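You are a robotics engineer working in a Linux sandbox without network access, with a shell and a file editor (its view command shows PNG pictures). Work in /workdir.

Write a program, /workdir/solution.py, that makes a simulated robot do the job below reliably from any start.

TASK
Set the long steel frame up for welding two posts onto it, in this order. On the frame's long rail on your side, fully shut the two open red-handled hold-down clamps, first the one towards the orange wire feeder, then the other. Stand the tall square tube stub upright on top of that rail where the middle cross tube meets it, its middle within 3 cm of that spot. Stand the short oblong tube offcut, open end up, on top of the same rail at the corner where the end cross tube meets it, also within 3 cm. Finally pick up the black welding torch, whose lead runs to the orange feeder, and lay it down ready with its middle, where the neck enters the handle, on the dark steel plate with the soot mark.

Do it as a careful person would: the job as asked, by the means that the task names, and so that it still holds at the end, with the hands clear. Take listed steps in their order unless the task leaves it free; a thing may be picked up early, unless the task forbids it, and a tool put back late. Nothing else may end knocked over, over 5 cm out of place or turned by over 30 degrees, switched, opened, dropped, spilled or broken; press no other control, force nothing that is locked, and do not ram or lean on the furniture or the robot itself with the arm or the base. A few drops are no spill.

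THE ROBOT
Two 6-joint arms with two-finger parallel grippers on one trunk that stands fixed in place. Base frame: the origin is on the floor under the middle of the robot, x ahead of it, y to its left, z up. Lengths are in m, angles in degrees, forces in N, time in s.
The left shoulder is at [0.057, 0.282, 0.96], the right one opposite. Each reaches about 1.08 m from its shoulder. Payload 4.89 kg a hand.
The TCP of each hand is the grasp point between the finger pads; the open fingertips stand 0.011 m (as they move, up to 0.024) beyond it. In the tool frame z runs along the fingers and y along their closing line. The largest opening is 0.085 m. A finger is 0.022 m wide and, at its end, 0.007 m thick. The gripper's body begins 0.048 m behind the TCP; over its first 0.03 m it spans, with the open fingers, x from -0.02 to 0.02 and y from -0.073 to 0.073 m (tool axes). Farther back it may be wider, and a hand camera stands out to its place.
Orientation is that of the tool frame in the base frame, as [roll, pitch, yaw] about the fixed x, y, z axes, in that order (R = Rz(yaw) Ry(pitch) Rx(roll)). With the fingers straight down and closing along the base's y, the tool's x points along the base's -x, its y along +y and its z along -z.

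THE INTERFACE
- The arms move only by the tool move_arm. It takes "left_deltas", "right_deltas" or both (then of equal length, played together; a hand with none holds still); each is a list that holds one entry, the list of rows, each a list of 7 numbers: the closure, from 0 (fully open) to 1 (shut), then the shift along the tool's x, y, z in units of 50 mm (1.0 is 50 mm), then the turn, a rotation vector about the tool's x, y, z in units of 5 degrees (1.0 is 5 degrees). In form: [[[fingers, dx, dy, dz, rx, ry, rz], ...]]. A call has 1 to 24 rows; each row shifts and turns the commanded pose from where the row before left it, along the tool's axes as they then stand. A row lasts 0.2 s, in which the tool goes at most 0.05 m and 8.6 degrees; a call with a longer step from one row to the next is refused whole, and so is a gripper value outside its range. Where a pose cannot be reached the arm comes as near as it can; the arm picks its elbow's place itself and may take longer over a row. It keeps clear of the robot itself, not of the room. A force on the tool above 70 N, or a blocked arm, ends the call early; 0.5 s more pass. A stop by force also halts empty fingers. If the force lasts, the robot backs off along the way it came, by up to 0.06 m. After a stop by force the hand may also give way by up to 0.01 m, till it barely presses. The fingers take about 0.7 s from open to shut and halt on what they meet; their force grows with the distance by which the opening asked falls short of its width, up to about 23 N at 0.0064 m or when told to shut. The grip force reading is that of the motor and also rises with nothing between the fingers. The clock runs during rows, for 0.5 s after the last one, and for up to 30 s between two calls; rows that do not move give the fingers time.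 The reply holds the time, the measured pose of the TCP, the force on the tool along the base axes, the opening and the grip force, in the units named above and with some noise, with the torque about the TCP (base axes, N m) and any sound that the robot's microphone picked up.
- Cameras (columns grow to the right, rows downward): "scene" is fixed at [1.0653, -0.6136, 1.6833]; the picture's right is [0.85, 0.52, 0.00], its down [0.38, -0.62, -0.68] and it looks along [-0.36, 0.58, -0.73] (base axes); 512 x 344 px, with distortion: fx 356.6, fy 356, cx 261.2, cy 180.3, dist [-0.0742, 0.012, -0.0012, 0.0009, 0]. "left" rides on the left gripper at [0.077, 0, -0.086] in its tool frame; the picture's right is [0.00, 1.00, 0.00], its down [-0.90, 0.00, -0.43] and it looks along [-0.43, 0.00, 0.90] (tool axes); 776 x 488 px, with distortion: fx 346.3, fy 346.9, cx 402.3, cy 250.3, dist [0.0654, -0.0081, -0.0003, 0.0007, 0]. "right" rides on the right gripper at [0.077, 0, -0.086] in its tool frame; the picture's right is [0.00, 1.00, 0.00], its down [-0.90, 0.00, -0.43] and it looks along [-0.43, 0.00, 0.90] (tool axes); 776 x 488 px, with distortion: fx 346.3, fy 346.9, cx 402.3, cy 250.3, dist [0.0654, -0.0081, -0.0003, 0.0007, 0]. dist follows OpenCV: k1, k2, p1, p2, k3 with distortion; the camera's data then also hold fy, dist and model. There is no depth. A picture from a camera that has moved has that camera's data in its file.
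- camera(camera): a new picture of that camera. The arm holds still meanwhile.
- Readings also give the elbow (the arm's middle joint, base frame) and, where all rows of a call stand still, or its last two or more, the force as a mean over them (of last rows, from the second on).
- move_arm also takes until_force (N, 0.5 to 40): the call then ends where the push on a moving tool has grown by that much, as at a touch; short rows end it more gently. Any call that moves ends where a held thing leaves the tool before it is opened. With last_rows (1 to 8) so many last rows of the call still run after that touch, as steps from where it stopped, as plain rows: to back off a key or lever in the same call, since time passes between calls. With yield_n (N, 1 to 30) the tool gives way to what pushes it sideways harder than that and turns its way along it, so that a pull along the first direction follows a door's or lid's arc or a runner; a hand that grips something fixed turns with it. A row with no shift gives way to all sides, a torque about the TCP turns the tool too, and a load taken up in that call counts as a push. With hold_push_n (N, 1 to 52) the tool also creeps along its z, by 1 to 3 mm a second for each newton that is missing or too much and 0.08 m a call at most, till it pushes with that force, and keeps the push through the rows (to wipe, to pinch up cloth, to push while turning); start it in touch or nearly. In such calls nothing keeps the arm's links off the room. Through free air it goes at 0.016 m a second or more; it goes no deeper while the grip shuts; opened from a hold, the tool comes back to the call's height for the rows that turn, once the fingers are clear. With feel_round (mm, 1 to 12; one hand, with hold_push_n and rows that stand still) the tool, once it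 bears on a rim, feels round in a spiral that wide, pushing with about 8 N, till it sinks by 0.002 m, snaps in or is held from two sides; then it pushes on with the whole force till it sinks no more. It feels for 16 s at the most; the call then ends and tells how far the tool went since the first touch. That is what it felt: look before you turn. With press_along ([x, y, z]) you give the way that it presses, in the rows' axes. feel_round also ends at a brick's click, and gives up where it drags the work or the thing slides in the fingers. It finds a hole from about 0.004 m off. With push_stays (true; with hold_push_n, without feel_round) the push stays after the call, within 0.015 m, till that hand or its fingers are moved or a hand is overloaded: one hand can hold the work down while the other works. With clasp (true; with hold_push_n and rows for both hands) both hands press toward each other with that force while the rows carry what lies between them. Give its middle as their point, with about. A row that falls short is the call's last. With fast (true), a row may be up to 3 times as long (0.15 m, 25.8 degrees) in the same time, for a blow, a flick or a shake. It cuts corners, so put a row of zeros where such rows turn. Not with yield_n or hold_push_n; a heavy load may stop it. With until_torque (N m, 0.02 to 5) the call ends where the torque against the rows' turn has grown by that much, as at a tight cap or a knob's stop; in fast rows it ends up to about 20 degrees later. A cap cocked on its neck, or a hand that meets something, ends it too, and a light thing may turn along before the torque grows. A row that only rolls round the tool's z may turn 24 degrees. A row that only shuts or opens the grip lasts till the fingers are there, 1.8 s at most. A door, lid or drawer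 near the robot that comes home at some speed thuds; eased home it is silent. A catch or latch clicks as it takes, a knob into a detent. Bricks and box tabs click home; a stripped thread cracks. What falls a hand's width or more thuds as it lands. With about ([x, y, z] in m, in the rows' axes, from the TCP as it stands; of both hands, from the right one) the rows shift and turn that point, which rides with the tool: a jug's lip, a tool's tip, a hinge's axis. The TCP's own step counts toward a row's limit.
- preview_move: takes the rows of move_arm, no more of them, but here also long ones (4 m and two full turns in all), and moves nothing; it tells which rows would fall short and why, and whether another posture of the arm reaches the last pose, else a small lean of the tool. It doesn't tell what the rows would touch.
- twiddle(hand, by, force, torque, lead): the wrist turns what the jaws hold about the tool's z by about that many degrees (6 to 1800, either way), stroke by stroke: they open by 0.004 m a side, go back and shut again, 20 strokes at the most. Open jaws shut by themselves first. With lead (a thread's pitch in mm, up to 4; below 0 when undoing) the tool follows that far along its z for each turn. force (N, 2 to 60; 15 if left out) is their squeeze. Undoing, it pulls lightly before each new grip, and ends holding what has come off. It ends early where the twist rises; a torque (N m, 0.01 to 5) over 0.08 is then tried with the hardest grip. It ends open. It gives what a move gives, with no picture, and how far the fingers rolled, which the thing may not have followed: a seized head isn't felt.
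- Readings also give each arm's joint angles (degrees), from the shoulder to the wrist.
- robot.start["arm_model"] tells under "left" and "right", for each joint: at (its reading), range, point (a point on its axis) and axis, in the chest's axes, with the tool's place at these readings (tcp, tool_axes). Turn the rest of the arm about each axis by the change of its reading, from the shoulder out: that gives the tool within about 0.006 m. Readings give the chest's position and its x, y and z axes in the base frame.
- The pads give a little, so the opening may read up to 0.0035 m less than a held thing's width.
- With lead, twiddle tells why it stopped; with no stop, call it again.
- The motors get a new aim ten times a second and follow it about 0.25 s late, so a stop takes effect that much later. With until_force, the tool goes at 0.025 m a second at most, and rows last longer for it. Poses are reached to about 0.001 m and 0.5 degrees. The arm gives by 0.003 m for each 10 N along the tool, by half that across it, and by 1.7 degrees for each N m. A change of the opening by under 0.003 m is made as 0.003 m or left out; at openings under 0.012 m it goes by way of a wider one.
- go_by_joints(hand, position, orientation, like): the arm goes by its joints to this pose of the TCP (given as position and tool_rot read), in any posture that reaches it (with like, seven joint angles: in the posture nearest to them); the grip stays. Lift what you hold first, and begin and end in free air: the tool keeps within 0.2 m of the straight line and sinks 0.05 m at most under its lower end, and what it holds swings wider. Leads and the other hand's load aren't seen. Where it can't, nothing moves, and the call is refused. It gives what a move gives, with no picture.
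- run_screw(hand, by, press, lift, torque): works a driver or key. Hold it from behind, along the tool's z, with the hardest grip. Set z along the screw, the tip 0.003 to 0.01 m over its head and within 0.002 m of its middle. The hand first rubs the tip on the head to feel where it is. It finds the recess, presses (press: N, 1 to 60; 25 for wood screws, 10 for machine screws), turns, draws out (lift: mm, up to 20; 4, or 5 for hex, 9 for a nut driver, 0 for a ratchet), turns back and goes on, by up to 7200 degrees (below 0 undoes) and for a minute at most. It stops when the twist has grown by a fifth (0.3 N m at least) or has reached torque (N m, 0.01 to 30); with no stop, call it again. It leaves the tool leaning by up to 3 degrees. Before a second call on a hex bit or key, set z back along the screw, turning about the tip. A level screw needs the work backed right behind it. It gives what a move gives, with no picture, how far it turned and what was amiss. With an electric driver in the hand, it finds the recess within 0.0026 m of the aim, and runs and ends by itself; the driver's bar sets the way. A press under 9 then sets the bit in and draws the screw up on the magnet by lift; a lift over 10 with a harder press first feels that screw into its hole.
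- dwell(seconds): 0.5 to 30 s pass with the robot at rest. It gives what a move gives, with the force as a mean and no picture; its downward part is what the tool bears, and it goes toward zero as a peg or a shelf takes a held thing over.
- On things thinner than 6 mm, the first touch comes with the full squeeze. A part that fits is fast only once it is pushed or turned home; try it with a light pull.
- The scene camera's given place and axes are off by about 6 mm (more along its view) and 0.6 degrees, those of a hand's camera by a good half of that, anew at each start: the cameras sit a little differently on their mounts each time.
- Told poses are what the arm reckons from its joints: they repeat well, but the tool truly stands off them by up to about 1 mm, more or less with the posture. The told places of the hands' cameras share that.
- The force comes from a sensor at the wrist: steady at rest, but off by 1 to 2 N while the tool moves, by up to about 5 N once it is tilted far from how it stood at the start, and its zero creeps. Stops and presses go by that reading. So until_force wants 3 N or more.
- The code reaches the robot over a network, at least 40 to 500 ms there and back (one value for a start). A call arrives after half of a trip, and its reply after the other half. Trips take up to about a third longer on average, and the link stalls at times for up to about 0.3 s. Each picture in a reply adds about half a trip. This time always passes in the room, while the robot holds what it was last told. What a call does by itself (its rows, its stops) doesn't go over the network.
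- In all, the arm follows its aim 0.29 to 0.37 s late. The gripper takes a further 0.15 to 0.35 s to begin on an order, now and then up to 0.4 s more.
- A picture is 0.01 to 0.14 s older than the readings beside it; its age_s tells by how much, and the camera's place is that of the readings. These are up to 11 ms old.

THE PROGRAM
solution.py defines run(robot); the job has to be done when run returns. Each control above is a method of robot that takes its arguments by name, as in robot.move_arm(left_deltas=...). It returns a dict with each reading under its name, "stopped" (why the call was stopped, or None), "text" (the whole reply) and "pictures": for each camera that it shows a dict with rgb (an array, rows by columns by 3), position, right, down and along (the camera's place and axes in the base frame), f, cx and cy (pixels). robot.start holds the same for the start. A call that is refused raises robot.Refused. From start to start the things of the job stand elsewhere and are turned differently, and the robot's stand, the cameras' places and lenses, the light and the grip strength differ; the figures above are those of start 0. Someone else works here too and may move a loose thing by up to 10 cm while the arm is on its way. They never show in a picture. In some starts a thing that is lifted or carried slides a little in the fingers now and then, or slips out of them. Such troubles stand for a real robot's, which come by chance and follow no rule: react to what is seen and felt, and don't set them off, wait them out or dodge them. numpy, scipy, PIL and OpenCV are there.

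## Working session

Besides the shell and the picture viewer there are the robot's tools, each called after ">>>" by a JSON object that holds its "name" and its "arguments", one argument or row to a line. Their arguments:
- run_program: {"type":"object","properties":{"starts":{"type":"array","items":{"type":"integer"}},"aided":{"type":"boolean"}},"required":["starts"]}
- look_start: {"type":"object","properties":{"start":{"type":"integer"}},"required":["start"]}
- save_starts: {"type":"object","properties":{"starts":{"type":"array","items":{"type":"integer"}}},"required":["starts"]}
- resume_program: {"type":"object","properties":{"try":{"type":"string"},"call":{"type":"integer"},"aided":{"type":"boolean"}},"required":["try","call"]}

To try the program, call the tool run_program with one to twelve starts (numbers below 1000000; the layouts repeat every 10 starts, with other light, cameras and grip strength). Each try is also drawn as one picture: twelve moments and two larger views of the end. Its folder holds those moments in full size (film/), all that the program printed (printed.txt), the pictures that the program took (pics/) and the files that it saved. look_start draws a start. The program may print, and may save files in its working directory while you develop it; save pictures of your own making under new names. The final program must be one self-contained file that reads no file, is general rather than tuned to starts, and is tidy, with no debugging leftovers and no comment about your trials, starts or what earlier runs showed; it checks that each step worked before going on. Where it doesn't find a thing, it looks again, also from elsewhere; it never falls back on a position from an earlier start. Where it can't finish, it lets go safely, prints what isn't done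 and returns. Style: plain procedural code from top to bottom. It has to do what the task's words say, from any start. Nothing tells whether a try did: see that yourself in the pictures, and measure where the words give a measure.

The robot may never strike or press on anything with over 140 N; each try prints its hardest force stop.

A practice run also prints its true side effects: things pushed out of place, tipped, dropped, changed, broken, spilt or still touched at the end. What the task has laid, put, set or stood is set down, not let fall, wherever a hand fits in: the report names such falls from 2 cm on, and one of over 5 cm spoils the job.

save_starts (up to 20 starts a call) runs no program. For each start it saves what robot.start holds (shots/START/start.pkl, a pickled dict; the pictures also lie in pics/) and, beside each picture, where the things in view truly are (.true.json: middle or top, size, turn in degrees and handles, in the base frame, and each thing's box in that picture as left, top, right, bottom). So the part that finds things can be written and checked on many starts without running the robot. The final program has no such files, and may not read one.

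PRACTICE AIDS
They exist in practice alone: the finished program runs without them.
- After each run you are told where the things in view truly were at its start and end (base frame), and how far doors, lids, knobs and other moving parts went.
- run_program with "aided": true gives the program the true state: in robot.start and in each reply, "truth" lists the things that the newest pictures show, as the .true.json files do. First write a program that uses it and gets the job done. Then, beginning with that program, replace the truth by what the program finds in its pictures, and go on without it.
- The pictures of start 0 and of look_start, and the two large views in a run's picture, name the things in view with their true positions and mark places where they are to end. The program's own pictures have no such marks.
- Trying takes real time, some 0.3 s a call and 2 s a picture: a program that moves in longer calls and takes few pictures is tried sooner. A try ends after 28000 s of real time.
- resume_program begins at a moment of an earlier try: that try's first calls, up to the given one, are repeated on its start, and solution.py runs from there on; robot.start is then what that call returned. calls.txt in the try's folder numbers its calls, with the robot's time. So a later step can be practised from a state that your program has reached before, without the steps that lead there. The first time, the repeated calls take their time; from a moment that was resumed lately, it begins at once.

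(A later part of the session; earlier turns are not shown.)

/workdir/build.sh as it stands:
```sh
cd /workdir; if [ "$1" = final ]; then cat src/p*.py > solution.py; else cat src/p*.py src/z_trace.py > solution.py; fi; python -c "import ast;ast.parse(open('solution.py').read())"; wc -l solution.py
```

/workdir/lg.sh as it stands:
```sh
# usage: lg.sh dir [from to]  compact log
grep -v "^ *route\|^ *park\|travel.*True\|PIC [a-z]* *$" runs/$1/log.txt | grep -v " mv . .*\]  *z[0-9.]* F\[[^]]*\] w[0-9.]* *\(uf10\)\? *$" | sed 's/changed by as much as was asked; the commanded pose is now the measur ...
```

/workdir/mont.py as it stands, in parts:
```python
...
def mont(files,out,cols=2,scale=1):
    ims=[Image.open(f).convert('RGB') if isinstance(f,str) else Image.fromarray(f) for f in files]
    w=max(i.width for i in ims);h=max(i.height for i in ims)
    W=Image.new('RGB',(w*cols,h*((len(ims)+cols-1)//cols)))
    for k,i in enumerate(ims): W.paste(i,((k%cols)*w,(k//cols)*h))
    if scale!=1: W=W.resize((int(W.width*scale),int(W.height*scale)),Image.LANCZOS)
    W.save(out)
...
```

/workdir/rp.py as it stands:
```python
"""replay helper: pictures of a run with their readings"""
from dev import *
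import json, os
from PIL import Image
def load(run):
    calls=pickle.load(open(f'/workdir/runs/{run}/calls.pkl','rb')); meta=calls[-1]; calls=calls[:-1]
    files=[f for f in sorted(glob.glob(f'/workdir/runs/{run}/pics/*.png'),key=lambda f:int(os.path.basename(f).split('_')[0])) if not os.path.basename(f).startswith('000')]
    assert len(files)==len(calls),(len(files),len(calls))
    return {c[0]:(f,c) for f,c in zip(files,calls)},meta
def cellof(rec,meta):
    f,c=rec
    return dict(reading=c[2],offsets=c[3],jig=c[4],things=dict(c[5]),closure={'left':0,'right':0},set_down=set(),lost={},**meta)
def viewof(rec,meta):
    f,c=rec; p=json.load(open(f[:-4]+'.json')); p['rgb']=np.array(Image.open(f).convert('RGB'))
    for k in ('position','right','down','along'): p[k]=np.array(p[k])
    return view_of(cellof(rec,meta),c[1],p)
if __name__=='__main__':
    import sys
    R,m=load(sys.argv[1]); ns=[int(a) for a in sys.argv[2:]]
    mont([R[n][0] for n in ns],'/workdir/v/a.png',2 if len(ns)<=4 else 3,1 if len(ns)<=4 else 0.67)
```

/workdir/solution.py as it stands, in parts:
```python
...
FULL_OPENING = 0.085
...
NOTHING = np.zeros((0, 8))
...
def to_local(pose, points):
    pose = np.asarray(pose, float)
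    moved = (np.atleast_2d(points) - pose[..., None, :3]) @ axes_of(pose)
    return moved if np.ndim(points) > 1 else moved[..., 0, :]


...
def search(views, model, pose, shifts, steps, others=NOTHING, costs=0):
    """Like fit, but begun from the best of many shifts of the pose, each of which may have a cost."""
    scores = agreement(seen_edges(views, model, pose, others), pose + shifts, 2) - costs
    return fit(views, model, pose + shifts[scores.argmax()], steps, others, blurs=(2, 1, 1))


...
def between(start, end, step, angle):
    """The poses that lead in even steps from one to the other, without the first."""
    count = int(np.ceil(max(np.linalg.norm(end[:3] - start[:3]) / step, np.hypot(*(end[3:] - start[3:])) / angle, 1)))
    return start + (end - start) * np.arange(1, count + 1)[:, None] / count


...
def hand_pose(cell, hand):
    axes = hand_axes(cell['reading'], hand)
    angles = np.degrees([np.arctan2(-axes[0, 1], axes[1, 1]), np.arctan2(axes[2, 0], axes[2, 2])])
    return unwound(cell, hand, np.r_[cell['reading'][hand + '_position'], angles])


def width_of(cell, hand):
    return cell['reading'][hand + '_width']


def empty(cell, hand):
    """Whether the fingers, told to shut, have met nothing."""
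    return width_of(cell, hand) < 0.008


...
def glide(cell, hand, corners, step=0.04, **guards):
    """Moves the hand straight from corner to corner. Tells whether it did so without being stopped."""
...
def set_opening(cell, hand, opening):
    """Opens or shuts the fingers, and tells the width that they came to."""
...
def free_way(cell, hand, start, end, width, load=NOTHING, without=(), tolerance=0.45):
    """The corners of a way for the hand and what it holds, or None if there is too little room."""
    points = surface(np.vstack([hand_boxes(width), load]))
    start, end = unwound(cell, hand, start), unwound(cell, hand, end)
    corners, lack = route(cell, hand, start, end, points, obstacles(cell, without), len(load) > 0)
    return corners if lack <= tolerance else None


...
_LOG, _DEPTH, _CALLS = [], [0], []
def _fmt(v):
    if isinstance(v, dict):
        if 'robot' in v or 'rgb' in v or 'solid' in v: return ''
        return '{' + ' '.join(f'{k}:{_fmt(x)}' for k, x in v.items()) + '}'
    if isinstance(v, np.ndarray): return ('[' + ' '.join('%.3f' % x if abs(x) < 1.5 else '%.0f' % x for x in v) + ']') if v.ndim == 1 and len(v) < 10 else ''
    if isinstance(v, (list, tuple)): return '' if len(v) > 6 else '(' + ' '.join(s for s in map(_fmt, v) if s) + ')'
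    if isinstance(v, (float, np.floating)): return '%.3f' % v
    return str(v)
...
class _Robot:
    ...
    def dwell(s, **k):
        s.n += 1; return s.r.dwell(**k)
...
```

```bash
cd /workdir; grep -v "^ *route\|^ *park\|travel.*True\|PIC [a-z]* *$\|search" runs/019_start210/log.txt | sed 's/changed by as much as was asked; the commanded pose is now the measured one//; s/ 0.015 0.015 0.040//g; s/ 0.000/ 0/g; s/ -0.000/ 0/g; s/0\.\([0-9]\)/.\1/g' | awk '/drag_tube/{d=1} /survey/{d=0} d||!/ mv /' | cut -c1-210
```

```text
 stand_tube stub -> True 126s
  survey (stub) -> True 21s{torch:[.672 .312 .763 -88 0] plate:[.716 .009 .760 65 0 .075 .045 .002] offcut:[.655 -.139 .779 44 0 .015 .030 .018] stub:[.833 -.169 .777 84 90]}
  plan_tube stub -> None 53s
  plan_drag stub -> (right [.820 -.175 .815 25 56] [-.092 -.091 0]) 3s
  drag_tube stub right [.820 -.175 .815 25 56] [-.092 -.091 0] -> None 2s
   #15 mv r t330 [.694 -.569 1.158] z1.1584 F[1.0, -.3, .0] w.0000   
    #16 mv r t336 [.751 -.205 .866] z.8658 F[2.5, -.5, -.4] w.0000   
   #17 mv r t340 [.814 -.177 .818] z.8182 F[3.0, -.4, .4] w.0000 uf10  
   #18 mv r t342 [.814 -.177 .813] z.8128 F[3.0, -1.0, .5] w.0000 uf4 STOP the commanded pose now lies on the row's line, as far along as the tool got 
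   #19 mv r t347 [.740 -.250 .813] z.8126 F[4.4, 1.2, 5.4] w.0000 uf25  
   #20 mv r t349 [.724 -.267 .813] z.8126 F[4.8, 1.5, 4.9] w.0000 uf25  
   #21 mv r t351 [.656 -.298 .860] z.8603 F[3.5, -.4, -.4] w.0000   
  survey (stub) -> True 18s{torch:[.671 .312 .764 -88 0] plate:[.716 .009 .760 65 0 .075 .045 .002] offcut:[.655 -.139 .779 44 0 .015 .030 .018] stub:[.743 -.257 .777 83 90]}
  plan_tube stub -> (right [.743 -.257 .777 83 90] [.011 0 -.032 0 46] .070 (([.735 -.199 .773 45 90] 0))) 9s
  move_tube -> None 8s
   pick_tube stub right [.743 -.257 .777 83 90] [.011 0 -.032 0 46] .070 -> [.745 -.255 .777 80 90] 2s
    #39 PIC right stub[.744, -.257, .775]/84.0/90 in hand [.010 -.001 -.124 83 44]
    #41 PIC right stub[.744, -.257, .775]/84.0/90 in hand [.008 -.002 -.078 82 44]
    #43 PIC right stub[.744, -.257, .775]/84.0/90 in hand [.011 -.001 -.035 82 44]
   seen_in_hand right [.011 0 -.032 0 46] -> [.011 0 -.035 0 46]
    #46 PIC right stub[.739, -.284, .834]/116.0/90 in hand [.011 0 -.035 81 44]
   set_tube_down stub right [.011 0 -.035 0 46] (([.735 -.199 .773 45 90] 0)) -> True 3s
    seen_in_hand right [.011 0 -.035 0 46] -> [.011 0 -.035 0 46]
     #48 PIC right stub[.734, -.199, .808]/25.0/90 in hand [.010 .001 -.035 45 44] offcut[.656, -.139, .777]/-135.0/0 in hand [-.021 .098 -.049 45 44]
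    seen_in_hand right [.011 0 -.035 0 46] -> [.010 0 -.035 0 46]
     #50 PIC right stub[.734, -.2, .775]/-62.0/90 in hand [.010 0 -.035 45 44] offcut[.656, -.139, .777]/-135.0/0 in hand [.003 .099 -.025 45 44]
   #53 PIC right stub[.734, -.2, .775]/38.0/90 in hand [.010 .001 -.115 45 44] offcut[.656, -.139, .777]/-135.0/0 in hand [.003 .099 -.105 45 44]
  plan_tube stub -> (right [.735 -.198 .773 225 -90] [-.013 0 -.027 0 -62] .070) 3s
  move_tube -> None 10s
   pick_tube stub right [.735 -.198 .773 225 -90] [-.013 0 -.027 0 -62] .070 -> [.734 -.200 .773 225 -90] 3s
    #57 PIC right stub[.734, -.2, .775]/38.0/90 in hand [-.012 .001 -.114 -135 -28] offcut[.656, -.139, .777]/-135.0/0 in hand [-.002 -.097 -.107 -135 -28]
    #59 PIC right stub[.734, -.2, .775]/38.0/90 in hand [-.016 -.001 -.071 -135 -28] offcut[.656, -.139, .777]/-135.0/0 in hand [-.005 -.099 -.063 -135 -28]
    #61 PIC right stub[.734, -.2, .775]/38.0/90 in hand [-.014 0 -.026 -135 -28] offcut[.656, -.139, .777]/-135.0/0 in hand [-.004 -.098 -.019 -135 -28]
   seen_in_hand right [-.013 0 -.027 0 -62] -> [-.009 0 -.031 0 -62]
    #64 PIC right stub[.709, -.226, .851]/-34.0/90 in hand [-.015 0 -.026 -135 -28] offcut[.656, -.139, .777]/-135.0/0 in hand [-.002 -.099 -.103 -135 -28]
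   set_tube_down stub right [-.009 0 -.031 0 -62] -> True 5s
    seen_in_hand right [-.009 0 -.031 0 -62] -> [-.017 0 -.028 0 -62]
     #68 PIC right stub[.888, -.05, 1.008]/18.0/0 in hand [-.018 0 -.028 -.281 62]
    seen_in_hand right [-.017 0 -.028 0 -62] -> [-.017 0 -.028 0 -62]
     #70 PIC right stub[.895, -.05, .98]/18.0/0 in hand [-.018 0 -.027 -.300 62]
   #73 PIC right stub[.895, -.05, .98]/18.0/0 in hand [-.017 0 -.108 -.300 62]
```

```bash
cd /workdir; cat > drop_harness.py <<'E'


# ======== practice harness: lets tubes go on the way, to exercise the recovery
_rng, _budget, _travel = np.random.default_rng(), {'stub': 2, 'offcut': 2}, travel
def travel(cell, hand, end, load=NOTHING, without=(), tolerance=0.45):
    name = without[0] if len(load) == 1 else None
    if name and _budget[name] and end[2] > cell['jig'][2]:
        corners = free_way(cell, hand, hand_pose(cell, hand), end, width_of(cell, hand), load, without, tolerance)
        if corners is not None:
            _budget[name] -= 1
            corners = [hand_pose(cell, hand)] + list(corners)
            path = np.vstack([between(a, b, 0.015, 7) for a, b in zip(corners, corners[1:])])
            k = _rng.integers(1, len(path)); w = width_of(cell, hand)
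            keep = [c for c in corners[1:] if any(np.allclose(c, p) for p in path[:k])]
            glide(cell, hand, keep + [path[k]], 0.015)
            _LOG.append('      DROP %s at %d/%d %s' % (name, k, len(path), _fmt(to_local(cell['jig'], path[k][:3]))))
            if not empty(cell, hand):
                cell['closure'][hand] = float(1 - (w + 0.008) / FULL_OPENING)
                glide(cell, hand, [path[min(k + 2, len(path) - 1)]], 0.008)
                set_opening(cell, hand, 0); cell['reading'] = cell['robot'].dwell(seconds=1)
            return False
    return _travel(cell, hand, end, load, without, tolerance)
def lay_torch(cell):
    return True
E
sh build.sh; cat drop_harness.py >> solution.py
cat > dr.py <<'E'
import sys,glob,re
for d in sorted(glob.glob('/workdir/runs/%s_*'%sys.argv[1])):
    L=open(d+'/log.txt').read().split('\n'); o=[]
    for l in L:
        s=l.strip().replace(' 0.000',' 0').replace('0.','.')
        if s.startswith('DROP'): o.append('\n   '+s)
        elif 'left the tool' in s: o.append('\n   SLIP')
        elif s.startswith('survey') and o:
            n=re.match(r'survey \((\w+)',s).group(1); m=re.search(n+r':\[(\S+ \S+ \S+ \S+ \S+)',s); o.append('S['+(m.group(1) if m else 'LOST')+']')
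        elif s.startswith('plan_tube') and '-> None' in s: o.append('noplan')
        elif s.startswith('plan_drag'): o.append('nodrag' if '-> None' in s else 'DRAG')
        elif s.startswith('pick_tube') and '-> None' in s: o.append('nopick')
        elif s.startswith('set_tube_down') and o: o.append('set' if '-> True' in s else '')
        elif s.startswith('lower_any'): o.append('lower')
    print(d.split('/')[-1],open(d+'/printed.txt').read().strip()[-60:],*o)
E
```

```text
1384 solution.py
```

>>> {"name": "run_program", "arguments": {
  "starts": [70,71,72,73,74,75,76,77],
  "aided": true
}}

```text
start 70: the program ran to its end; ended at 1160 s after 398 calls; force stops 2, the hardest at 70 N; side effects: stub tipped; offcut tipped; offcut on the floor; picture: runs/020_start70/film.png
truly, at the start (base frame, m): plain rail near clamp middle [0.807, 0.197, 0.984], turned to 62.0 degrees (shut 0.0, open 62.0); plain rail far clamp middle [0.811, -0.284, 0.984], turned to 62.0 degrees (shut 0.0, open 62.0); square tube stub middle [0.653, -0.445, 0.8], turned 85.0 degrees; part-welded steel frame middle [0.999, -0.256, 0.91], turned 180.0 degrees; tube offcut middle [0.656, -0.139, 0.777], turned -135.0 degrees; black welding torch middle [0.707, 0.364, 0.773], turned 44.0 degrees; wide test plate middle [0.716, 0.01, 0.762], turned -115.0 degrees; orange wire feeder volts dial middle [0.368, 0.742, 0.94], turned to -0.0 degrees (shut -50.0, open 55.0); orange wire feeder wire speed dial middle [0.368, 0.837, 0.94], turned to -0.0 degrees (shut -50.0, open 55.0); orange wire feeder trigger mode switch middle [0.368, 0.74, 0.872], turned to -35.0 degrees (shut -35.0, open 35.0); orange wire feeder inch key middle [0.362, 0.803, 0.875], slid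 to -0.0 (shut 0.0, open 0.004); plain rail far clamp bar middle [0.84, -0.284, 0.996], turned to 90.0 degrees (shut 0.0, open 90.0); new gas nozzle middle [0.45, 0.665, 0.8], turned 180.0 degrees
truly, at the end (base frame, m): plain rail near clamp middle [0.787, 0.197, 0.962], turned to -0.0 degrees (shut 0.0, open 62.0); plain rail far clamp middle [0.791, -0.284, 0.962], turned to -0.0 degrees (shut 0.0, open 62.0); square tube stub middle [0.895, -0.049, 0.98], turned 180.0 degrees; part-welded steel frame middle [0.999, -0.256, 0.91], turned 180.0 degrees; black welding torch middle [0.707, 0.364, 0.773], turned 44.0 degrees; wide test plate middle [0.716, 0.01, 0.762], turned -115.0 degrees; orange wire feeder volts dial middle [0.368, 0.742, 0.94], turned to -0.0 degrees (shut -50.0, open 55.0)
truly, parts that move: plain rail near clamp turns from 0 (shut) to 62 (open) degrees: 62 at the start, -0 to 62 on the way, -0 at the end; plain rail far clamp turns from 0 (shut) to 62 (open) degrees: 62 at the start, -0 to 62 on the way, -0 at the end; orange wire feeder volts dial turns from -50 (shut) to 55 (open) degrees: -0 at the start, -0 to -0 on the way, -0 at the end; orange wire feeder wire speed dial turns from -50 (shut) to 55 (open) degrees: -0 at the start, -0 to -0 on the way, -0 at the end; orange wire feeder trigger mode switch turns from -35 (shut) to 35 (open) degrees: -35 at the start, -35 to -35 on the way, -35 at the end; orange wire feeder inch key slides from 0 (shut) to 4 (open) mm: -0 at the start, -0 to -0 on the way, -0 at the end; plain rail far clamp bar turns from 0 (shut) to 90 (open) degrees: 90 at the start, 0 to 90 on the way, 0 at the end; plain rail near clamp bar turns from 0 (shut) to 90 (open) degrees: 90 at the start, 0 to 90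 on the way, 0 at the end
Not done: stand the offcut; lay the torch

start 71: the program ran to its end; ended at 801 s after 282 calls; force stops 0; side effects: offcut tipped; picture: runs/020_start71/film.png
truly, at the start (base frame, m): plain rail near clamp middle [0.807, 0.197, 0.984], turned to 62.0 degrees (shut 0.0, open 62.0); plain rail far clamp middle [0.811, -0.284, 0.984], turned to 62.0 degrees (shut 0.0, open 62.0); square tube stub middle [0.617, -0.602, 0.8], turned 18.0 degrees; part-welded steel frame middle [0.999, -0.255, 0.91], turned -180.0 degrees; tube offcut middle [0.742, -0.128, 0.777], turned 165.0 degrees; black welding torch middle [0.707, 0.364, 0.773], turned 44.0 degrees; wide test plate middle [0.74, 0.019, 0.762], turned -60.0 degrees; plain rail near clamp bar middle [0.837, 0.197, 0.996], turned to 90.0 degrees (shut 0.0, open 90.0)
truly, at the end (base frame, m): plain rail near clamp middle [0.787, 0.197, 0.962], turned to -0.0 degrees (shut 0.0, open 62.0); plain rail far clamp middle [0.791, -0.284, 0.962], turned to -0.0 degrees (shut 0.0, open 62.0); square tube stub middle [0.891, -0.047, 0.98], turned 0.0 degrees; part-welded steel frame middle [0.999, -0.256, 0.91], turned -180.0 degrees; tube offcut middle [0.897, 0.47, 0.957], turned 0.0 degrees; black welding torch middle [0.707, 0.364, 0.773], turned 44.0 degrees; wide test plate middle [0.74, 0.019, 0.762], turned -60.0 degrees; orange wire feeder volts dial middle [0.367, 0.742, 0.94], turned to -0.0 degrees (shut -50.0, open 55.0)
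truly, parts that move: plain rail near clamp turns from 0 (shut) to 62 (open) degrees: 62 at the start, -0 to 62 on the way, -0 at the end; plain rail far clamp turns from 0 (shut) to 62 (open) degrees: 62 at the start, -0 to 62 on the way, -0 at the end; plain rail near clamp bar turns from 0 (shut) to 90 (open) degrees: 90 at the start, 0 to 90 on the way, 0 at the end; cross tube clamp bar turns from 0 (shut) to 90 (open) degrees: 0 at the start, 0 to 0 on the way, 0 at the end; plain rail far clamp bar turns from 0 (shut) to 90 (open) degrees: 90 at the start, 0 to 90 on the way, 0 at the end; cross tube clamp turns from 0 (shut) to 62 (open) degrees: -0 at the start, -0 to -0 on the way, -0 at the end; end tube clamp turns from 0 (shut) to 62 (open) degrees: -0 at the start, -0 to -0 on the way, -0 at the end; end tube clamp bar turns from 0 (shut) to 90 (open) degrees: 0 at the start, 0 to 0 on the way, 0 at the end
All steps are done.

start 72: the program ran to its end; ended at 942 s after 308 calls; force stops 1, the hardest at 70 N; side effects: stub tipped; offcut tipped; offcut was dropped, not set down; picture: runs/020_start72/film.png
truly, at the start (base frame, m): plain rail near clamp middle [0.907, 0.147, 0.984], turned to 62.0 degrees (shut 0.0, open 62.0); plain rail far clamp middle [0.911, -0.334, 0.984], turned to 62.0 degrees (shut 0.0, open 62.0); square tube stub middle [0.838, -0.648, 0.8], turned -130.0 degrees; part-welded steel frame middle [1.099, -0.305, 0.91], turned -180.0 degrees; tube offcut middle [0.822, -0.241, 0.777], turned 71.0 degrees; black welding torch middle [0.807, 0.314, 0.773], turned 44.0 degrees; wide test plate middle [0.776, -0.017, 0.762], turned 161.0 degrees
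truly, at the end (base frame, m): plain rail near clamp middle [0.887, 0.147, 0.962], turned to -0.0 degrees (shut 0.0, open 62.0); plain rail far clamp middle [0.891, -0.334, 0.962], turned to -0.0 degrees (shut 0.0, open 62.0); square tube stub middle [0.998, -0.099, 0.98], turned -90.0 degrees; part-welded steel frame middle [1.099, -0.306, 0.91], turned -180.0 degrees; tube offcut middle [1.018, 0.599, 0.781], turned 54.0 degrees; black welding torch middle [0.808, 0.315, 0.773], turned 46.0 degrees; wide test plate middle [0.776, -0.017, 0.762], turned 161.0 degrees; new gas nozzle middle [0.55, 0.615, 0.8], turned -180.0 degrees; nozzle peg middle [0.55, 0.615, 0.78], turned -180.0 degrees; black welding torch trigger middle [0.786, 0.387, 0.775], slid to -0.0 (shut 0.0, open 0.004); orange wire feeder trigger mode switch middle [0.467, 0.69, 0.872], turned to -35.0 degrees (shut -35.0, open 35.0); orange wire feeder volts dial middle [0.467, 0.693, 0.94], turned to -0.0 degrees (shut -50.0, open 55.0); orange wire feeder inch key middle [0.462, 0.753, 0.875], slid to -0.0 (shut 0.0, open 0.004); orange wire feeder wire speed dial middle [0.467, 0.788, 0.94], turned to -0.0 degrees (shut -50.0, open 55.0); orange wire feeder gas test key middle [0.462, 0.801, 0.875], slid to -0.0 (shut 0.0, open 0.004); used gas nozzle middle [0.845, 0.131, 0.774], turned 46.0 degrees
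truly, parts that move: plain rail near clamp turns from 0 (shut) to 62 (open) degrees: 62 at the start, -0 to 62 on the way, -0 at the end; plain rail far clamp turns from 0 (shut) to 62 (open) degrees: 62 at the start, -0 to 62 on the way, -0 at the end; plain rail near clamp bar turns from 0 (shut) to 90 (open) degrees: 90 at the start, 0 to 90 on the way, 0 at the end; black welding torch trigger slides from 0 (shut) to 4 (open) mm: -0 at the start, -0 to -0 on the way, -0 at the end; orange wire feeder volts dial turns from -50 (shut) to 55 (open) degrees: -0 at the start, -0 to -0 on the way, -0 at the end; orange wire feeder wire speed dial turns from -50 (shut) to 55 (open) degrees: -0 at the start, -0 to -0 on the way, -0 at the end; orange wire feeder trigger mode switch turns from -35 (shut) to 35 (open) degrees: -35 at the start, -35 to -35 on the way, -35 at the end; plain rail far clamp bar turns from 0 (shut) to 90 (open) degrees: 90 at the start, 0 to 90 on the way, 0 at the end
Not done: stand the offcut; lay the torch

start 73: the program ran to its end; ended at 764 s after 281 calls; force stops 0; side effects: none; picture: runs/020_start73/film.png
truly, at the start (base frame, m): plain rail near clamp middle [0.857, 0.197, 0.984], turned to 62.0 degrees (shut 0.0, open 62.0); plain rail far clamp middle [0.861, -0.284, 0.984], turned to 62.0 degrees (shut 0.0, open 62.0); square tube stub middle [0.753, -0.175, 0.8], turned 19.0 degrees; part-welded steel frame middle [1.049, -0.255, 0.91], turned -180.0 degrees; tube offcut middle [0.727, -0.239, 0.777], turned 87.0 degrees; black welding torch middle [0.757, 0.364, 0.773], turned 44.0 degrees; wide test plate middle [0.75, -0.038, 0.762], turned -66.0 degrees; orange wire feeder volts dial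 middle [0.417, 0.742, 0.94], turned to -0.0 degrees (shut -50.0, open 55.0); orange wire feeder wire speed dial middle [0.417, 0.838, 0.94], turned to -0.0 degrees (shut -50.0, open 55.0); orange wire feeder trigger mode switch middle [0.417, 0.74, 0.872], turned to -35.0 degrees (shut -35.0, open 35.0); new gas nozzle middle [0.5, 0.665, 0.8], turned -180.0 degrees
truly, at the end (base frame, m): plain rail near clamp middle [0.837, 0.197, 0.962], turned to -0.0 degrees (shut 0.0, open 62.0); plain rail far clamp middle [0.841, -0.284, 0.962], turned to -0.0 degrees (shut 0.0, open 62.0); square tube stub middle [0.945, -0.047, 0.98], turned -90.0 degrees; part-welded steel frame middle [1.049, -0.256, 0.91], turned -180.0 degrees; tube offcut middle [0.948, 0.471, 0.957], turned -91.0 degrees; black welding torch middle [0.758, 0.365, 0.772], turned 45.0 degrees; wide test plate middle [0.75, -0.038, 0.762], turned -66.0 degrees; orange wire feeder volts dial middle [0.417, 0.742, 0.94], turned to -0.0 degrees (shut -50.0, open 55.0); orange wire feeder trigger mode switch middle [0.417, 0.74, 0.872], turned to -35.0 degrees (shut -35.0, open 35.0)
truly, parts that move: plain rail near clamp turns from 0 (shut) to 62 (open) degrees: 62 at the start, -0 to 62 on the way, -0 at the end; plain rail far clamp turns from 0 (shut) to 62 (open) degrees: 62 at the start, -0 to 62 on the way, -0 at the end; orange wire feeder volts dial turns from -50 (shut) to 55 (open) degrees: -0 at the start, -0 to -0 on the way, -0 at the end; orange wire feeder wire speed dial turns from -50 (shut) to 55 (open) degrees: -0 at the start, -0 to -0 on the way, -0 at the end; orange wire feeder trigger mode switch turns from -35 (shut) to 35 (open) degrees: -35 at the start, -35 to -35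 on the way, -35 at the end; plain rail near clamp bar turns from 0 (shut) to 90 (open) degrees: 90 at the start, 0 to 90 on the way, 0 at the end; plain rail far clamp bar turns from 0 (shut) to 90 (open) degrees: 90 at the start, 0 to 90 on the way, 0 at the end; cross tube clamp bar turns from 0 (shut) to 90 (open) degrees: 0 at the start, 0 to 0 on the way, 0 at the end
All steps are done.

start 74: the program ran to its end; ended at 754 s after 278 calls; force stops 1, the hardest at 70 N; side effects: none; picture: runs/020_start74/film.png
truly, at the start (base frame, m): plain rail near clamp middle [0.857, 0.197, 0.984], turned to 62.0 degrees (shut 0.0, open 62.0); plain rail far clamp middle [0.861, -0.284, 0.984], turned to 62.0 degrees (shut 0.0, open 62.0); square tube stub middle [0.792, -0.466, 0.8], turned -62.0 degrees; part-welded steel frame middle [1.049, -0.256, 0.91], turned 180.0 degrees; tube offcut middle [0.758, -0.151, 0.777], turned -58.0 degrees; black welding torch middle [0.757, 0.364, 0.773], turned 44.0 degrees; wide test plate middle [0.784, 0.002, 0.762], turned 177.0 degrees; plain rail far clamp bar middle [0.89, -0.284, 0.996], turned to 90.0 degrees (shut 0.0, open 90.0); plain rail near clamp bar middle [0.887, 0.197, 0.996], turned to 90.0 degrees (shut 0.0, open 90.0)
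truly, at the end (base frame, m): plain rail near clamp middle [0.837, 0.197, 0.962], turned to -0.0 degrees (shut 0.0, open 62.0); plain rail far clamp middle [0.841, -0.284, 0.962], turned to -0.0 degrees (shut 0.0, open 62.0); square tube stub middle [0.946, -0.047, 0.98], turned 90.0 degrees; part-welded steel frame middle [1.049, -0.256, 0.91], turned 180.0 degrees; tube offcut middle [0.946, 0.468, 0.957], turned -90.0 degrees; black welding torch middle [0.757, 0.364, 0.773], turned 44.0 degrees; wide test plate middle [0.784, 0.002, 0.762], turned 177.0 degrees; orange wire feeder volts dial middle [0.418, 0.742, 0.94], turned to -0.0 degrees (shut -50.0, open 55.0); orange wire feeder trigger mode switch middle [0.418, 0.74, 0.872], turned to -35.0 degrees (shut -35.0, open 35.0)
truly, parts that move: plain rail near clamp turns from 0 (shut) to 62 (open) degrees: 62 at the start, -0 to 62 on the way, -0 at the end; plain rail far clamp turns from 0 (shut) to 62 (open) degrees: 62 at the start, -0 to 62 on the way, -0 at the end; plain rail far clamp bar turns from 0 (shut) to 90 (open) degrees: 90 at the start, 0 to 90 on the way, 0 at the end; plain rail near clamp bar turns from 0 (shut) to 90 (open) degrees: 90 at the start, 0 to 90 on the way, 0 at the end; cross tube clamp bar turns from 0 (shut) to 90 (open) degrees: 0 at the start, 0 to 0 on the way, 0 at the end; end tube clamp turns from 0 (shut) to 62 (open) degrees: -0 at the start, -0 to -0 on the way, -0 at the end; orange wire feeder volts dial turns from -50 (shut) to 55 (open) degrees: -0 at the start, -0 to -0 on the way, -0 at the end; orange wire feeder trigger mode switch turns from -35 (shut) to 35 (open) degrees: -35 at the start, -35 to -35 on the way, -35 at the end
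All steps are done.

start 75: the program ran to its end; ended at 898 s after 281 calls; force stops 0; side effects: offcut tipped; offcut was dropped, not set down; tube offcut was let fall 9 cm into its place; picture: runs/020_start75/film.png
truly, at the start (base frame, m): plain rail near clamp middle [0.907, 0.197, 0.984], turned to 62.0 degrees (shut 0.0, open 62.0); plain rail far clamp middle [0.911, -0.284, 0.984], turned to 62.0 degrees (shut 0.0, open 62.0); square tube stub middle [0.832, -0.284, 0.8], turned -71.0 degrees; part-welded steel frame middle [1.099, -0.256, 0.91], turned 180.0 degrees; tube offcut middle [0.759, -0.165, 0.777], turned -131.0 degrees; black welding torch middle [0.807, 0.364, 0.773], turned 44.0 degrees; wide test plate middle [0.815, 0.031, 0.762], turned -177.0 degrees; plain rail near clamp bar middle [0.937, 0.197, 0.996], turned to 90.0 degrees (shut 0.0, open 90.0)
truly, at the end (base frame, m): plain rail near clamp middle [0.887, 0.197, 0.962], turned to -0.0 degrees (shut 0.0, open 62.0); plain rail far clamp middle [0.891, -0.284, 0.962], turned to -0.0 degrees (shut 0.0, open 62.0); square tube stub middle [0.996, -0.05, 0.98], turned 179.0 degrees; part-welded steel frame middle [1.099, -0.256, 0.91], turned 180.0 degrees; tube offcut middle [0.814, 0.545, 0.79], turned -6.0 degrees; black welding torch middle [0.807, 0.364, 0.773], turned 44.0 degrees; wide test plate middle [0.815, 0.031, 0.762], turned -177.0 degrees; orange wire feeder volts dial middle [0.468, 0.742, 0.94], turned to -0.0 degrees (shut -50.0, open 55.0); orange wire feeder trigger mode switch middle [0.468, 0.74, 0.872], turned to -35.0 degrees (shut -35.0, open 35.0)
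truly, parts that move: plain rail near clamp turns from 0 (shut) to 62 (open) degrees: 62 at the start, -0 to 62 on the way, -0 at the end; plain rail far clamp turns from 0 (shut) to 62 (open) degrees: 62 at the start, -0 to 62 on the way, -0 at the end; plain rail near clamp bar turns from 0 (shut) to 90 (open) degrees: 90 at the start, 0 to 90 on the way, 0 at the end; plain rail far clamp bar turns from 0 (shut) to 90 (open) degrees: 90 at the start, 0 to 90 on the way, 0 at the end; orange wire feeder volts dial turns from -50 (shut) to 55 (open) degrees: -0 at the start, -0 to -0 on the way, -0 at the end; orange wire feeder trigger mode switch turns from -35 (shut) to 35 (open) degrees: -35 at the start, -35 to -35 on the way, -35 at the end; end tube clamp turns from 0 (shut) to 62 (open) degrees: -0 at the start, -0 to -0 on the way, -0 at the end; end tube clamp bar turns from 0 (shut) to 90 (open) degrees: 0 at the start, 0 to 0 on the way, 0 at the end
Not done: stand the offcut; lay the torch

start 76: the program ran to its end; ended at 673 s after 249 calls; force stops 0; side effects: none; picture: runs/020_start76/film.png
truly, at the start (base frame, m): plain rail near clamp middle [0.807, 0.197, 0.984], turned to 62.0 degrees (shut 0.0, open 62.0); plain rail far clamp middle [0.811, -0.284, 0.984], turned to 62.0 degrees (shut 0.0, open 62.0); square tube stub middle [0.616, -0.447, 0.8], turned 148.0 degrees; part-welded steel frame middle [0.999, -0.256, 0.91], turned 180.0 degrees; tube offcut middle [0.737, -0.152, 0.777], turned -99.0 degrees; black welding torch middle [0.707, 0.364, 0.773], turned 44.0 degrees; wide test plate middle [0.745, -0.032, 0.762], turned -115.0 degrees; plain rail near clamp bar middle [0.837, 0.197, 0.996],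 turned to 90.0 degrees (shut 0.0, open 90.0); plain rail far clamp bar middle [0.84, -0.284, 0.996], turned to 90.0 degrees (shut 0.0, open 90.0)
truly, at the end (base frame, m): plain rail near clamp middle [0.787, 0.197, 0.962], turned to -0.0 degrees (shut 0.0, open 62.0); plain rail far clamp middle [0.791, -0.284, 0.962], turned to -0.0 degrees (shut 0.0, open 62.0); square tube stub middle [0.894, -0.051, 0.98], turned -180.0 degrees; part-welded steel frame middle [0.999, -0.256, 0.91], turned 180.0 degrees; tube offcut middle [0.897, 0.467, 0.957], turned -90.0 degrees; black welding torch middle [0.707, 0.364, 0.773], turned 44.0 degrees; wide test plate middle [0.745, -0.032, 0.762], turned -115.0 degrees; orange wire feeder volts dial middle [0.368, 0.742, 0.94], turned to -0.0 degrees (shut -50.0, open 55.0)
truly, parts that move: plain rail near clamp turns from 0 (shut) to 62 (open) degrees: 62 at the start, -0 to 62 on the way, -0 at the end; plain rail far clamp turns from 0 (shut) to 62 (open) degrees: 62 at the start, -0 to 62 on the way, -0 at the end; plain rail near clamp bar turns from 0 (shut) to 90 (open) degrees: 90 at the start, 0 to 90 on the way, 0 at the end; plain rail far clamp bar turns from 0 (shut) to 90 (open) degrees: 90 at the start, 0 to 90 on the way, 0 at the end; cross tube clamp bar turns from 0 (shut) to 90 (open) degrees: 0 at the start, 0 to 0 on the way, 0 at the end; cross tube clamp turns from 0 (shut) to 62 (open) degrees: -0 at the start, -0 to -0 on the way, -0 at the end; end tube clamp turns from 0 (shut) to 62 (open) degrees: -0 at the start, -0 to -0 on the way, -0 at the end; end tube clamp bar turns from 0 (shut) to 90 (open) degrees: 0 at the start, 0 to 0 on the way, 0 at the end
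All steps are done.

start 77: the program ran to its end; ended at 1230 s after 414 calls; force stops 1, the hardest at 70 N; side effects: stub tipped; offcut tipped; offcut on the floor; offcut was dropped, not set down; stub was dropped, not set down; picture: runs/020_start77/film.png
truly, at the start (base frame, m): plain rail near clamp middle [0.807, 0.197, 0.984], turned to 62.0 degrees (shut 0.0, open 62.0); plain rail far clamp middle [0.811, -0.284, 0.984], turned to 62.0 degrees (shut 0.0, open 62.0); square tube stub middle [0.697, -0.483, 0.8], turned -98.0 degrees; part-welded steel frame middle [0.999, -0.256, 0.91], turned 180.0 degrees; tube offcut middle [0.655, -0.188, 0.777], turned -154.0 degrees; black welding torch middle [0.707, 0.364, 0.773], turned 44.0 degrees; wide test plate middle [0.758, -0.156, 0.762], turned -99.0 degrees; plain rail far clamp bar middle [0.84, -0.284, 0.996], turned to 90.0 degrees (shut 0.0, open 90.0); plain rail near clamp bar middle [0.837, 0.197, 0.996], turned to 90.0 degrees (shut 0.0, open 90.0)
truly, at the end (base frame, m): plain rail near clamp middle [0.787, 0.197, 0.962], turned to -0.0 degrees (shut 0.0, open 62.0); plain rail far clamp middle [0.791, -0.284, 0.962], turned to -0.0 degrees (shut 0.0, open 62.0); square tube stub middle [0.899, -0.046, 0.98], turned 0.0 degrees; part-welded steel frame middle [0.999, -0.256, 0.91], turned 180.0 degrees; black welding torch middle [0.707, 0.364, 0.773], turned 44.0 degrees; wide test plate middle [0.758, -0.156, 0.762], turned -99.0 degrees; orange wire feeder volts dial middle [0.368, 0.742, 0.94], turned to -0.0 degrees (shut -50.0, open 55.0)
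truly, parts that move: plain rail near clamp turns from 0 (shut) to 62 (open) degrees: 62 at the start, -0 to 62 on the way, -0 at the end; plain rail far clamp turns from 0 (shut) to 62 (open) degrees: 62 at the start, -0 to 62 on the way, -0 at the end; plain rail far clamp bar turns from 0 (shut) to 90 (open) degrees: 90 at the start, 0 to 90 on the way, 0 at the end; plain rail near clamp bar turns from 0 (shut) to 90 (open) degrees: 90 at the start, 0 to 90 on the way, 0 at the end; cross tube clamp bar turns from 0 (shut) to 90 (open) degrees: 0 at the start, 0 to 0 on the way, 0 at the end; cross tube clamp turns from 0 (shut) to 62 (open) degrees: -0 at the start, -0 to -0 on the way, -0 at the end; end tube clamp turns from 0 (shut) to 62 (open) degrees: -0 at the start, -0 to -0 on the way, -0 at the end; end tube clamp bar turns from 0 (shut) to 90 (open) degrees: 0 at the start, 0 to 0 on the way, 0 at the end
Not done: stand the offcut; lay the torch
```

```bash
cd /workdir; python dr.py 020
```

```text
020_start70 Not done: stand the offcut; lay the torch 
   DROP stub at 26/55 [-.190 -.059 -.062]  S[.790 -.040 .774 -3 -90] 
   SLIP   S[.790 -.040 .774 -2 -90] set  
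   DROP stub at 27/38 [-.160 -.000 .081]  S[.809 -.203 .775 79 90] noplan DRAG S[.723 -.289 .774 77 90]  
   SLIP  S[.676 -.050 .801 .324 0] set  
   DROP offcut at 35/68 [-.191 .352 -.058]  S[.770 .358 .773 139 90] set  
   SLIP 
   DROP offcut at 62/69 [-.103 .517 .056]  S[.937 .464 .956 89 -90] noplan nodrag S[.937 .464 .956 89 -90] noplan nodrag S[.938 .464 .956 89 -90] noplan nodrag S[.940 .467 .956 89 0] nopick S[.947 -.343 .968 90 90] noplan nodrag S[.937 .464 .956 89 -90] noplan nodrag
020_start71 All steps are done. 
   DROP stub at 53/68 [-.190 -.000 .079]  S[.683 -.177 .774 124 90] set  
   DROP stub at 33/59 [-.235 -.000 -.049]  S[.658 -.002 .774 143 -90] set  
   DROP offcut at 46/67 [-.191 .517 -.035]  S[.764 .336 .789 54 90] set  
   DROP offcut at 17/69 [-.235 .076 -.026]  S[.741 .042 .778 114 90] set
020_start72 Not done: stand the offcut; lay the torch 
   SLIP 
   DROP stub at 41/63 [-.190 -.001 -.018]  S[.835 -.356 .774 72 90]  
   DROP stub at 17/52 [-.234 -.171 -.015]  S[.845 -.410 .774 119 90] set  
   SLIP 
   DROP offcut at 46/68 [-.193 .516 -.059]  S[.823 .047 .776 77 0]  
   DROP offcut at 43/51 [-.110 .516 .071]  S[.712 .421 .774 -.832 90] nopick S[1.011 -.176 .956 92 0] nopick S[.793 .197 .776 33 0] nopick S[.794 .201 .776 33 0] nopick S[1.022 -.393 .973 -6 -90] noplan nodrag S[.798 .191 .776 33 0] nopick S[1.036 -.393 .954 95 90] noplan nodrag S[.795 .204 .776 29 0] nopick S[1.044 -.392 .954 94 90] noplan nodrag S[.793 .199 .776 32 0] nopick
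020_start73 All steps are done. 
   DROP stub at 19/36 [-.160 -.001 .023]  S[.834 .050 .776 59 -90] set  
   DROP stub at 23/54 [-.235 -.062 -.057]  S[.651 -.046 .774 134 -90] set  
   DROP offcut at 39/76 [-.192 .309 -.057]  S[.871 .341 .790 54 -90] set  
   DROP offcut at 11/50 [-.221 .237 -.011]  S[.648 .045 .776 64 0] set
020_start74 All steps are done. 
   SLIP   S[.786 -.466 .775 24 90]  
   DROP stub at 23/61 [-.235 -.180 -.056]  S[.713 -.252 .774 111 90]  set  
   SLIP 
   DROP stub at 10/46 [-.235 -.115 -.090]  S[.688 -.238 .774 113 90] set  
   DROP offcut at 2/67 [-.198 -.108 -.058]  S[.776 -.144 .776 135 0]  
   DROP offcut at 5/68 [-.190 -.076 -.063]  S[.763 -.136 .776 110 0] set
020_start75 Not done: stand the offcut; lay the torch 
   DROP stub at 21/39 [-.160 -.001 .009]  S[.817 -.191 .776 116 90] set  
   SLIP 
   DROP stub at 34/56 [-.220 -.002 -.018]  S[.810 -.101 .776 165 -90]  
   SLIP  S[.777 -.059 .776 48 -90] set  
   DROP offcut at 49/71 [-.194 .515 -.044]  S[.819 .546 .791 84 -90] noplan nodrag S[.819 .546 .791 84 -90] noplan nodrag S[.819 .546 .791 84 -90] noplan nodrag S[.819 .546 .791 84 -90] noplan nodrag S[.819 .546 .791 84 -90] noplan nodrag
020_start76 All steps are done. 
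   DROP stub at 27/57 [-.190 -.074 -.062]  S[.777 -.105 .780 161 90] noplan DRAG S[.722 -.073 .780 161 90]  
   DROP stub at 20/40 [-.190 -.001 -.015]  S[.724 -.052 .805 -1.298 0] set  
   SLIP 
   DROP offcut at 57/69 [-.165 .516 .070]  S[.715 -.147 .779 80 0]  
   SLIP 
   DROP offcut at 54/66 [-.165 .516 .069]  S[.720 -.082 .782 83 0] set
020_start77 Not done: stand the offcut; lay the torch 
   DROP stub at 37/55 [-.190 -.001 .037]  S[.770 -.033 .773 -2 -90] set  
   SLIP 
   DROP stub at 42/54 [-.176 -.001 .082]  S[.700 -.003 .773 127 -90]  
   SLIP  S[.698 -.047 .798 .738 0]  
   SLIP  S[.684 .087 .773 2 90]  
   SLIP  S[.699 .025 .773 57 -90] set  
   SLIP 
   DROP offcut at 52/73 [-.192 .516 -.030]  S[.643 -.108 .773 -2 90]  
   SLIP 
   DROP offcut at 34/66 [-.236 .308 .030]  S[.645 -.133 .773 163 -90]  
   SLIP  S[.942 -.342 .968 90 90] noplan nodrag S[.936 .469 .957 89 0] nopick S[.941 -.342 .968 90 90] noplan nodrag S[.942 -.342 .968 89 90] noplan nodrag S[.946 -.342 .968 89 90] noplan nodrag S[.948 -.343 .968 90 90] noplan nodrag
```

```bash
cd /workdir; for s in 75 72 70; do grep -n "PIC left" runs/020_start$s/log.txt | tail -7 | awk '{print $2}' | tr '\n' ' '; echo; done; python - <<'E'
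from rp import *
out=[]
for run in ('020_start75','020_start72'):
    R,m=load(run); ks=[k for k in sorted(R) if R[k][1][1]=='left']
    ks=sorted(ks[-9:],key=lambda k:-R[k][1][2]['left_position'][1])[:1]+[ks[-2]]
    print(run,ks,[R[k][1][2]['left_position'] for k in ks]); out+=[R[k][0] for k in ks]
mont(out,'/workdir/v/a.png',2,1)
E
```

```text
#247 #263 #265 #267 #269 #271 #273 
#203 #205 #208 #219 #221 #223 #233 
#369 #373 #375 #377 #393 #395 #397 
020_start75 [273, 271] [[0.8018, 0.4726, 1.1609], [0.8, 0.2643, 1.1603]]
020_start72 [223, 223] [[0.7983, 0.4247, 1.1585], [0.7983, 0.4247, 1.1585]]
```

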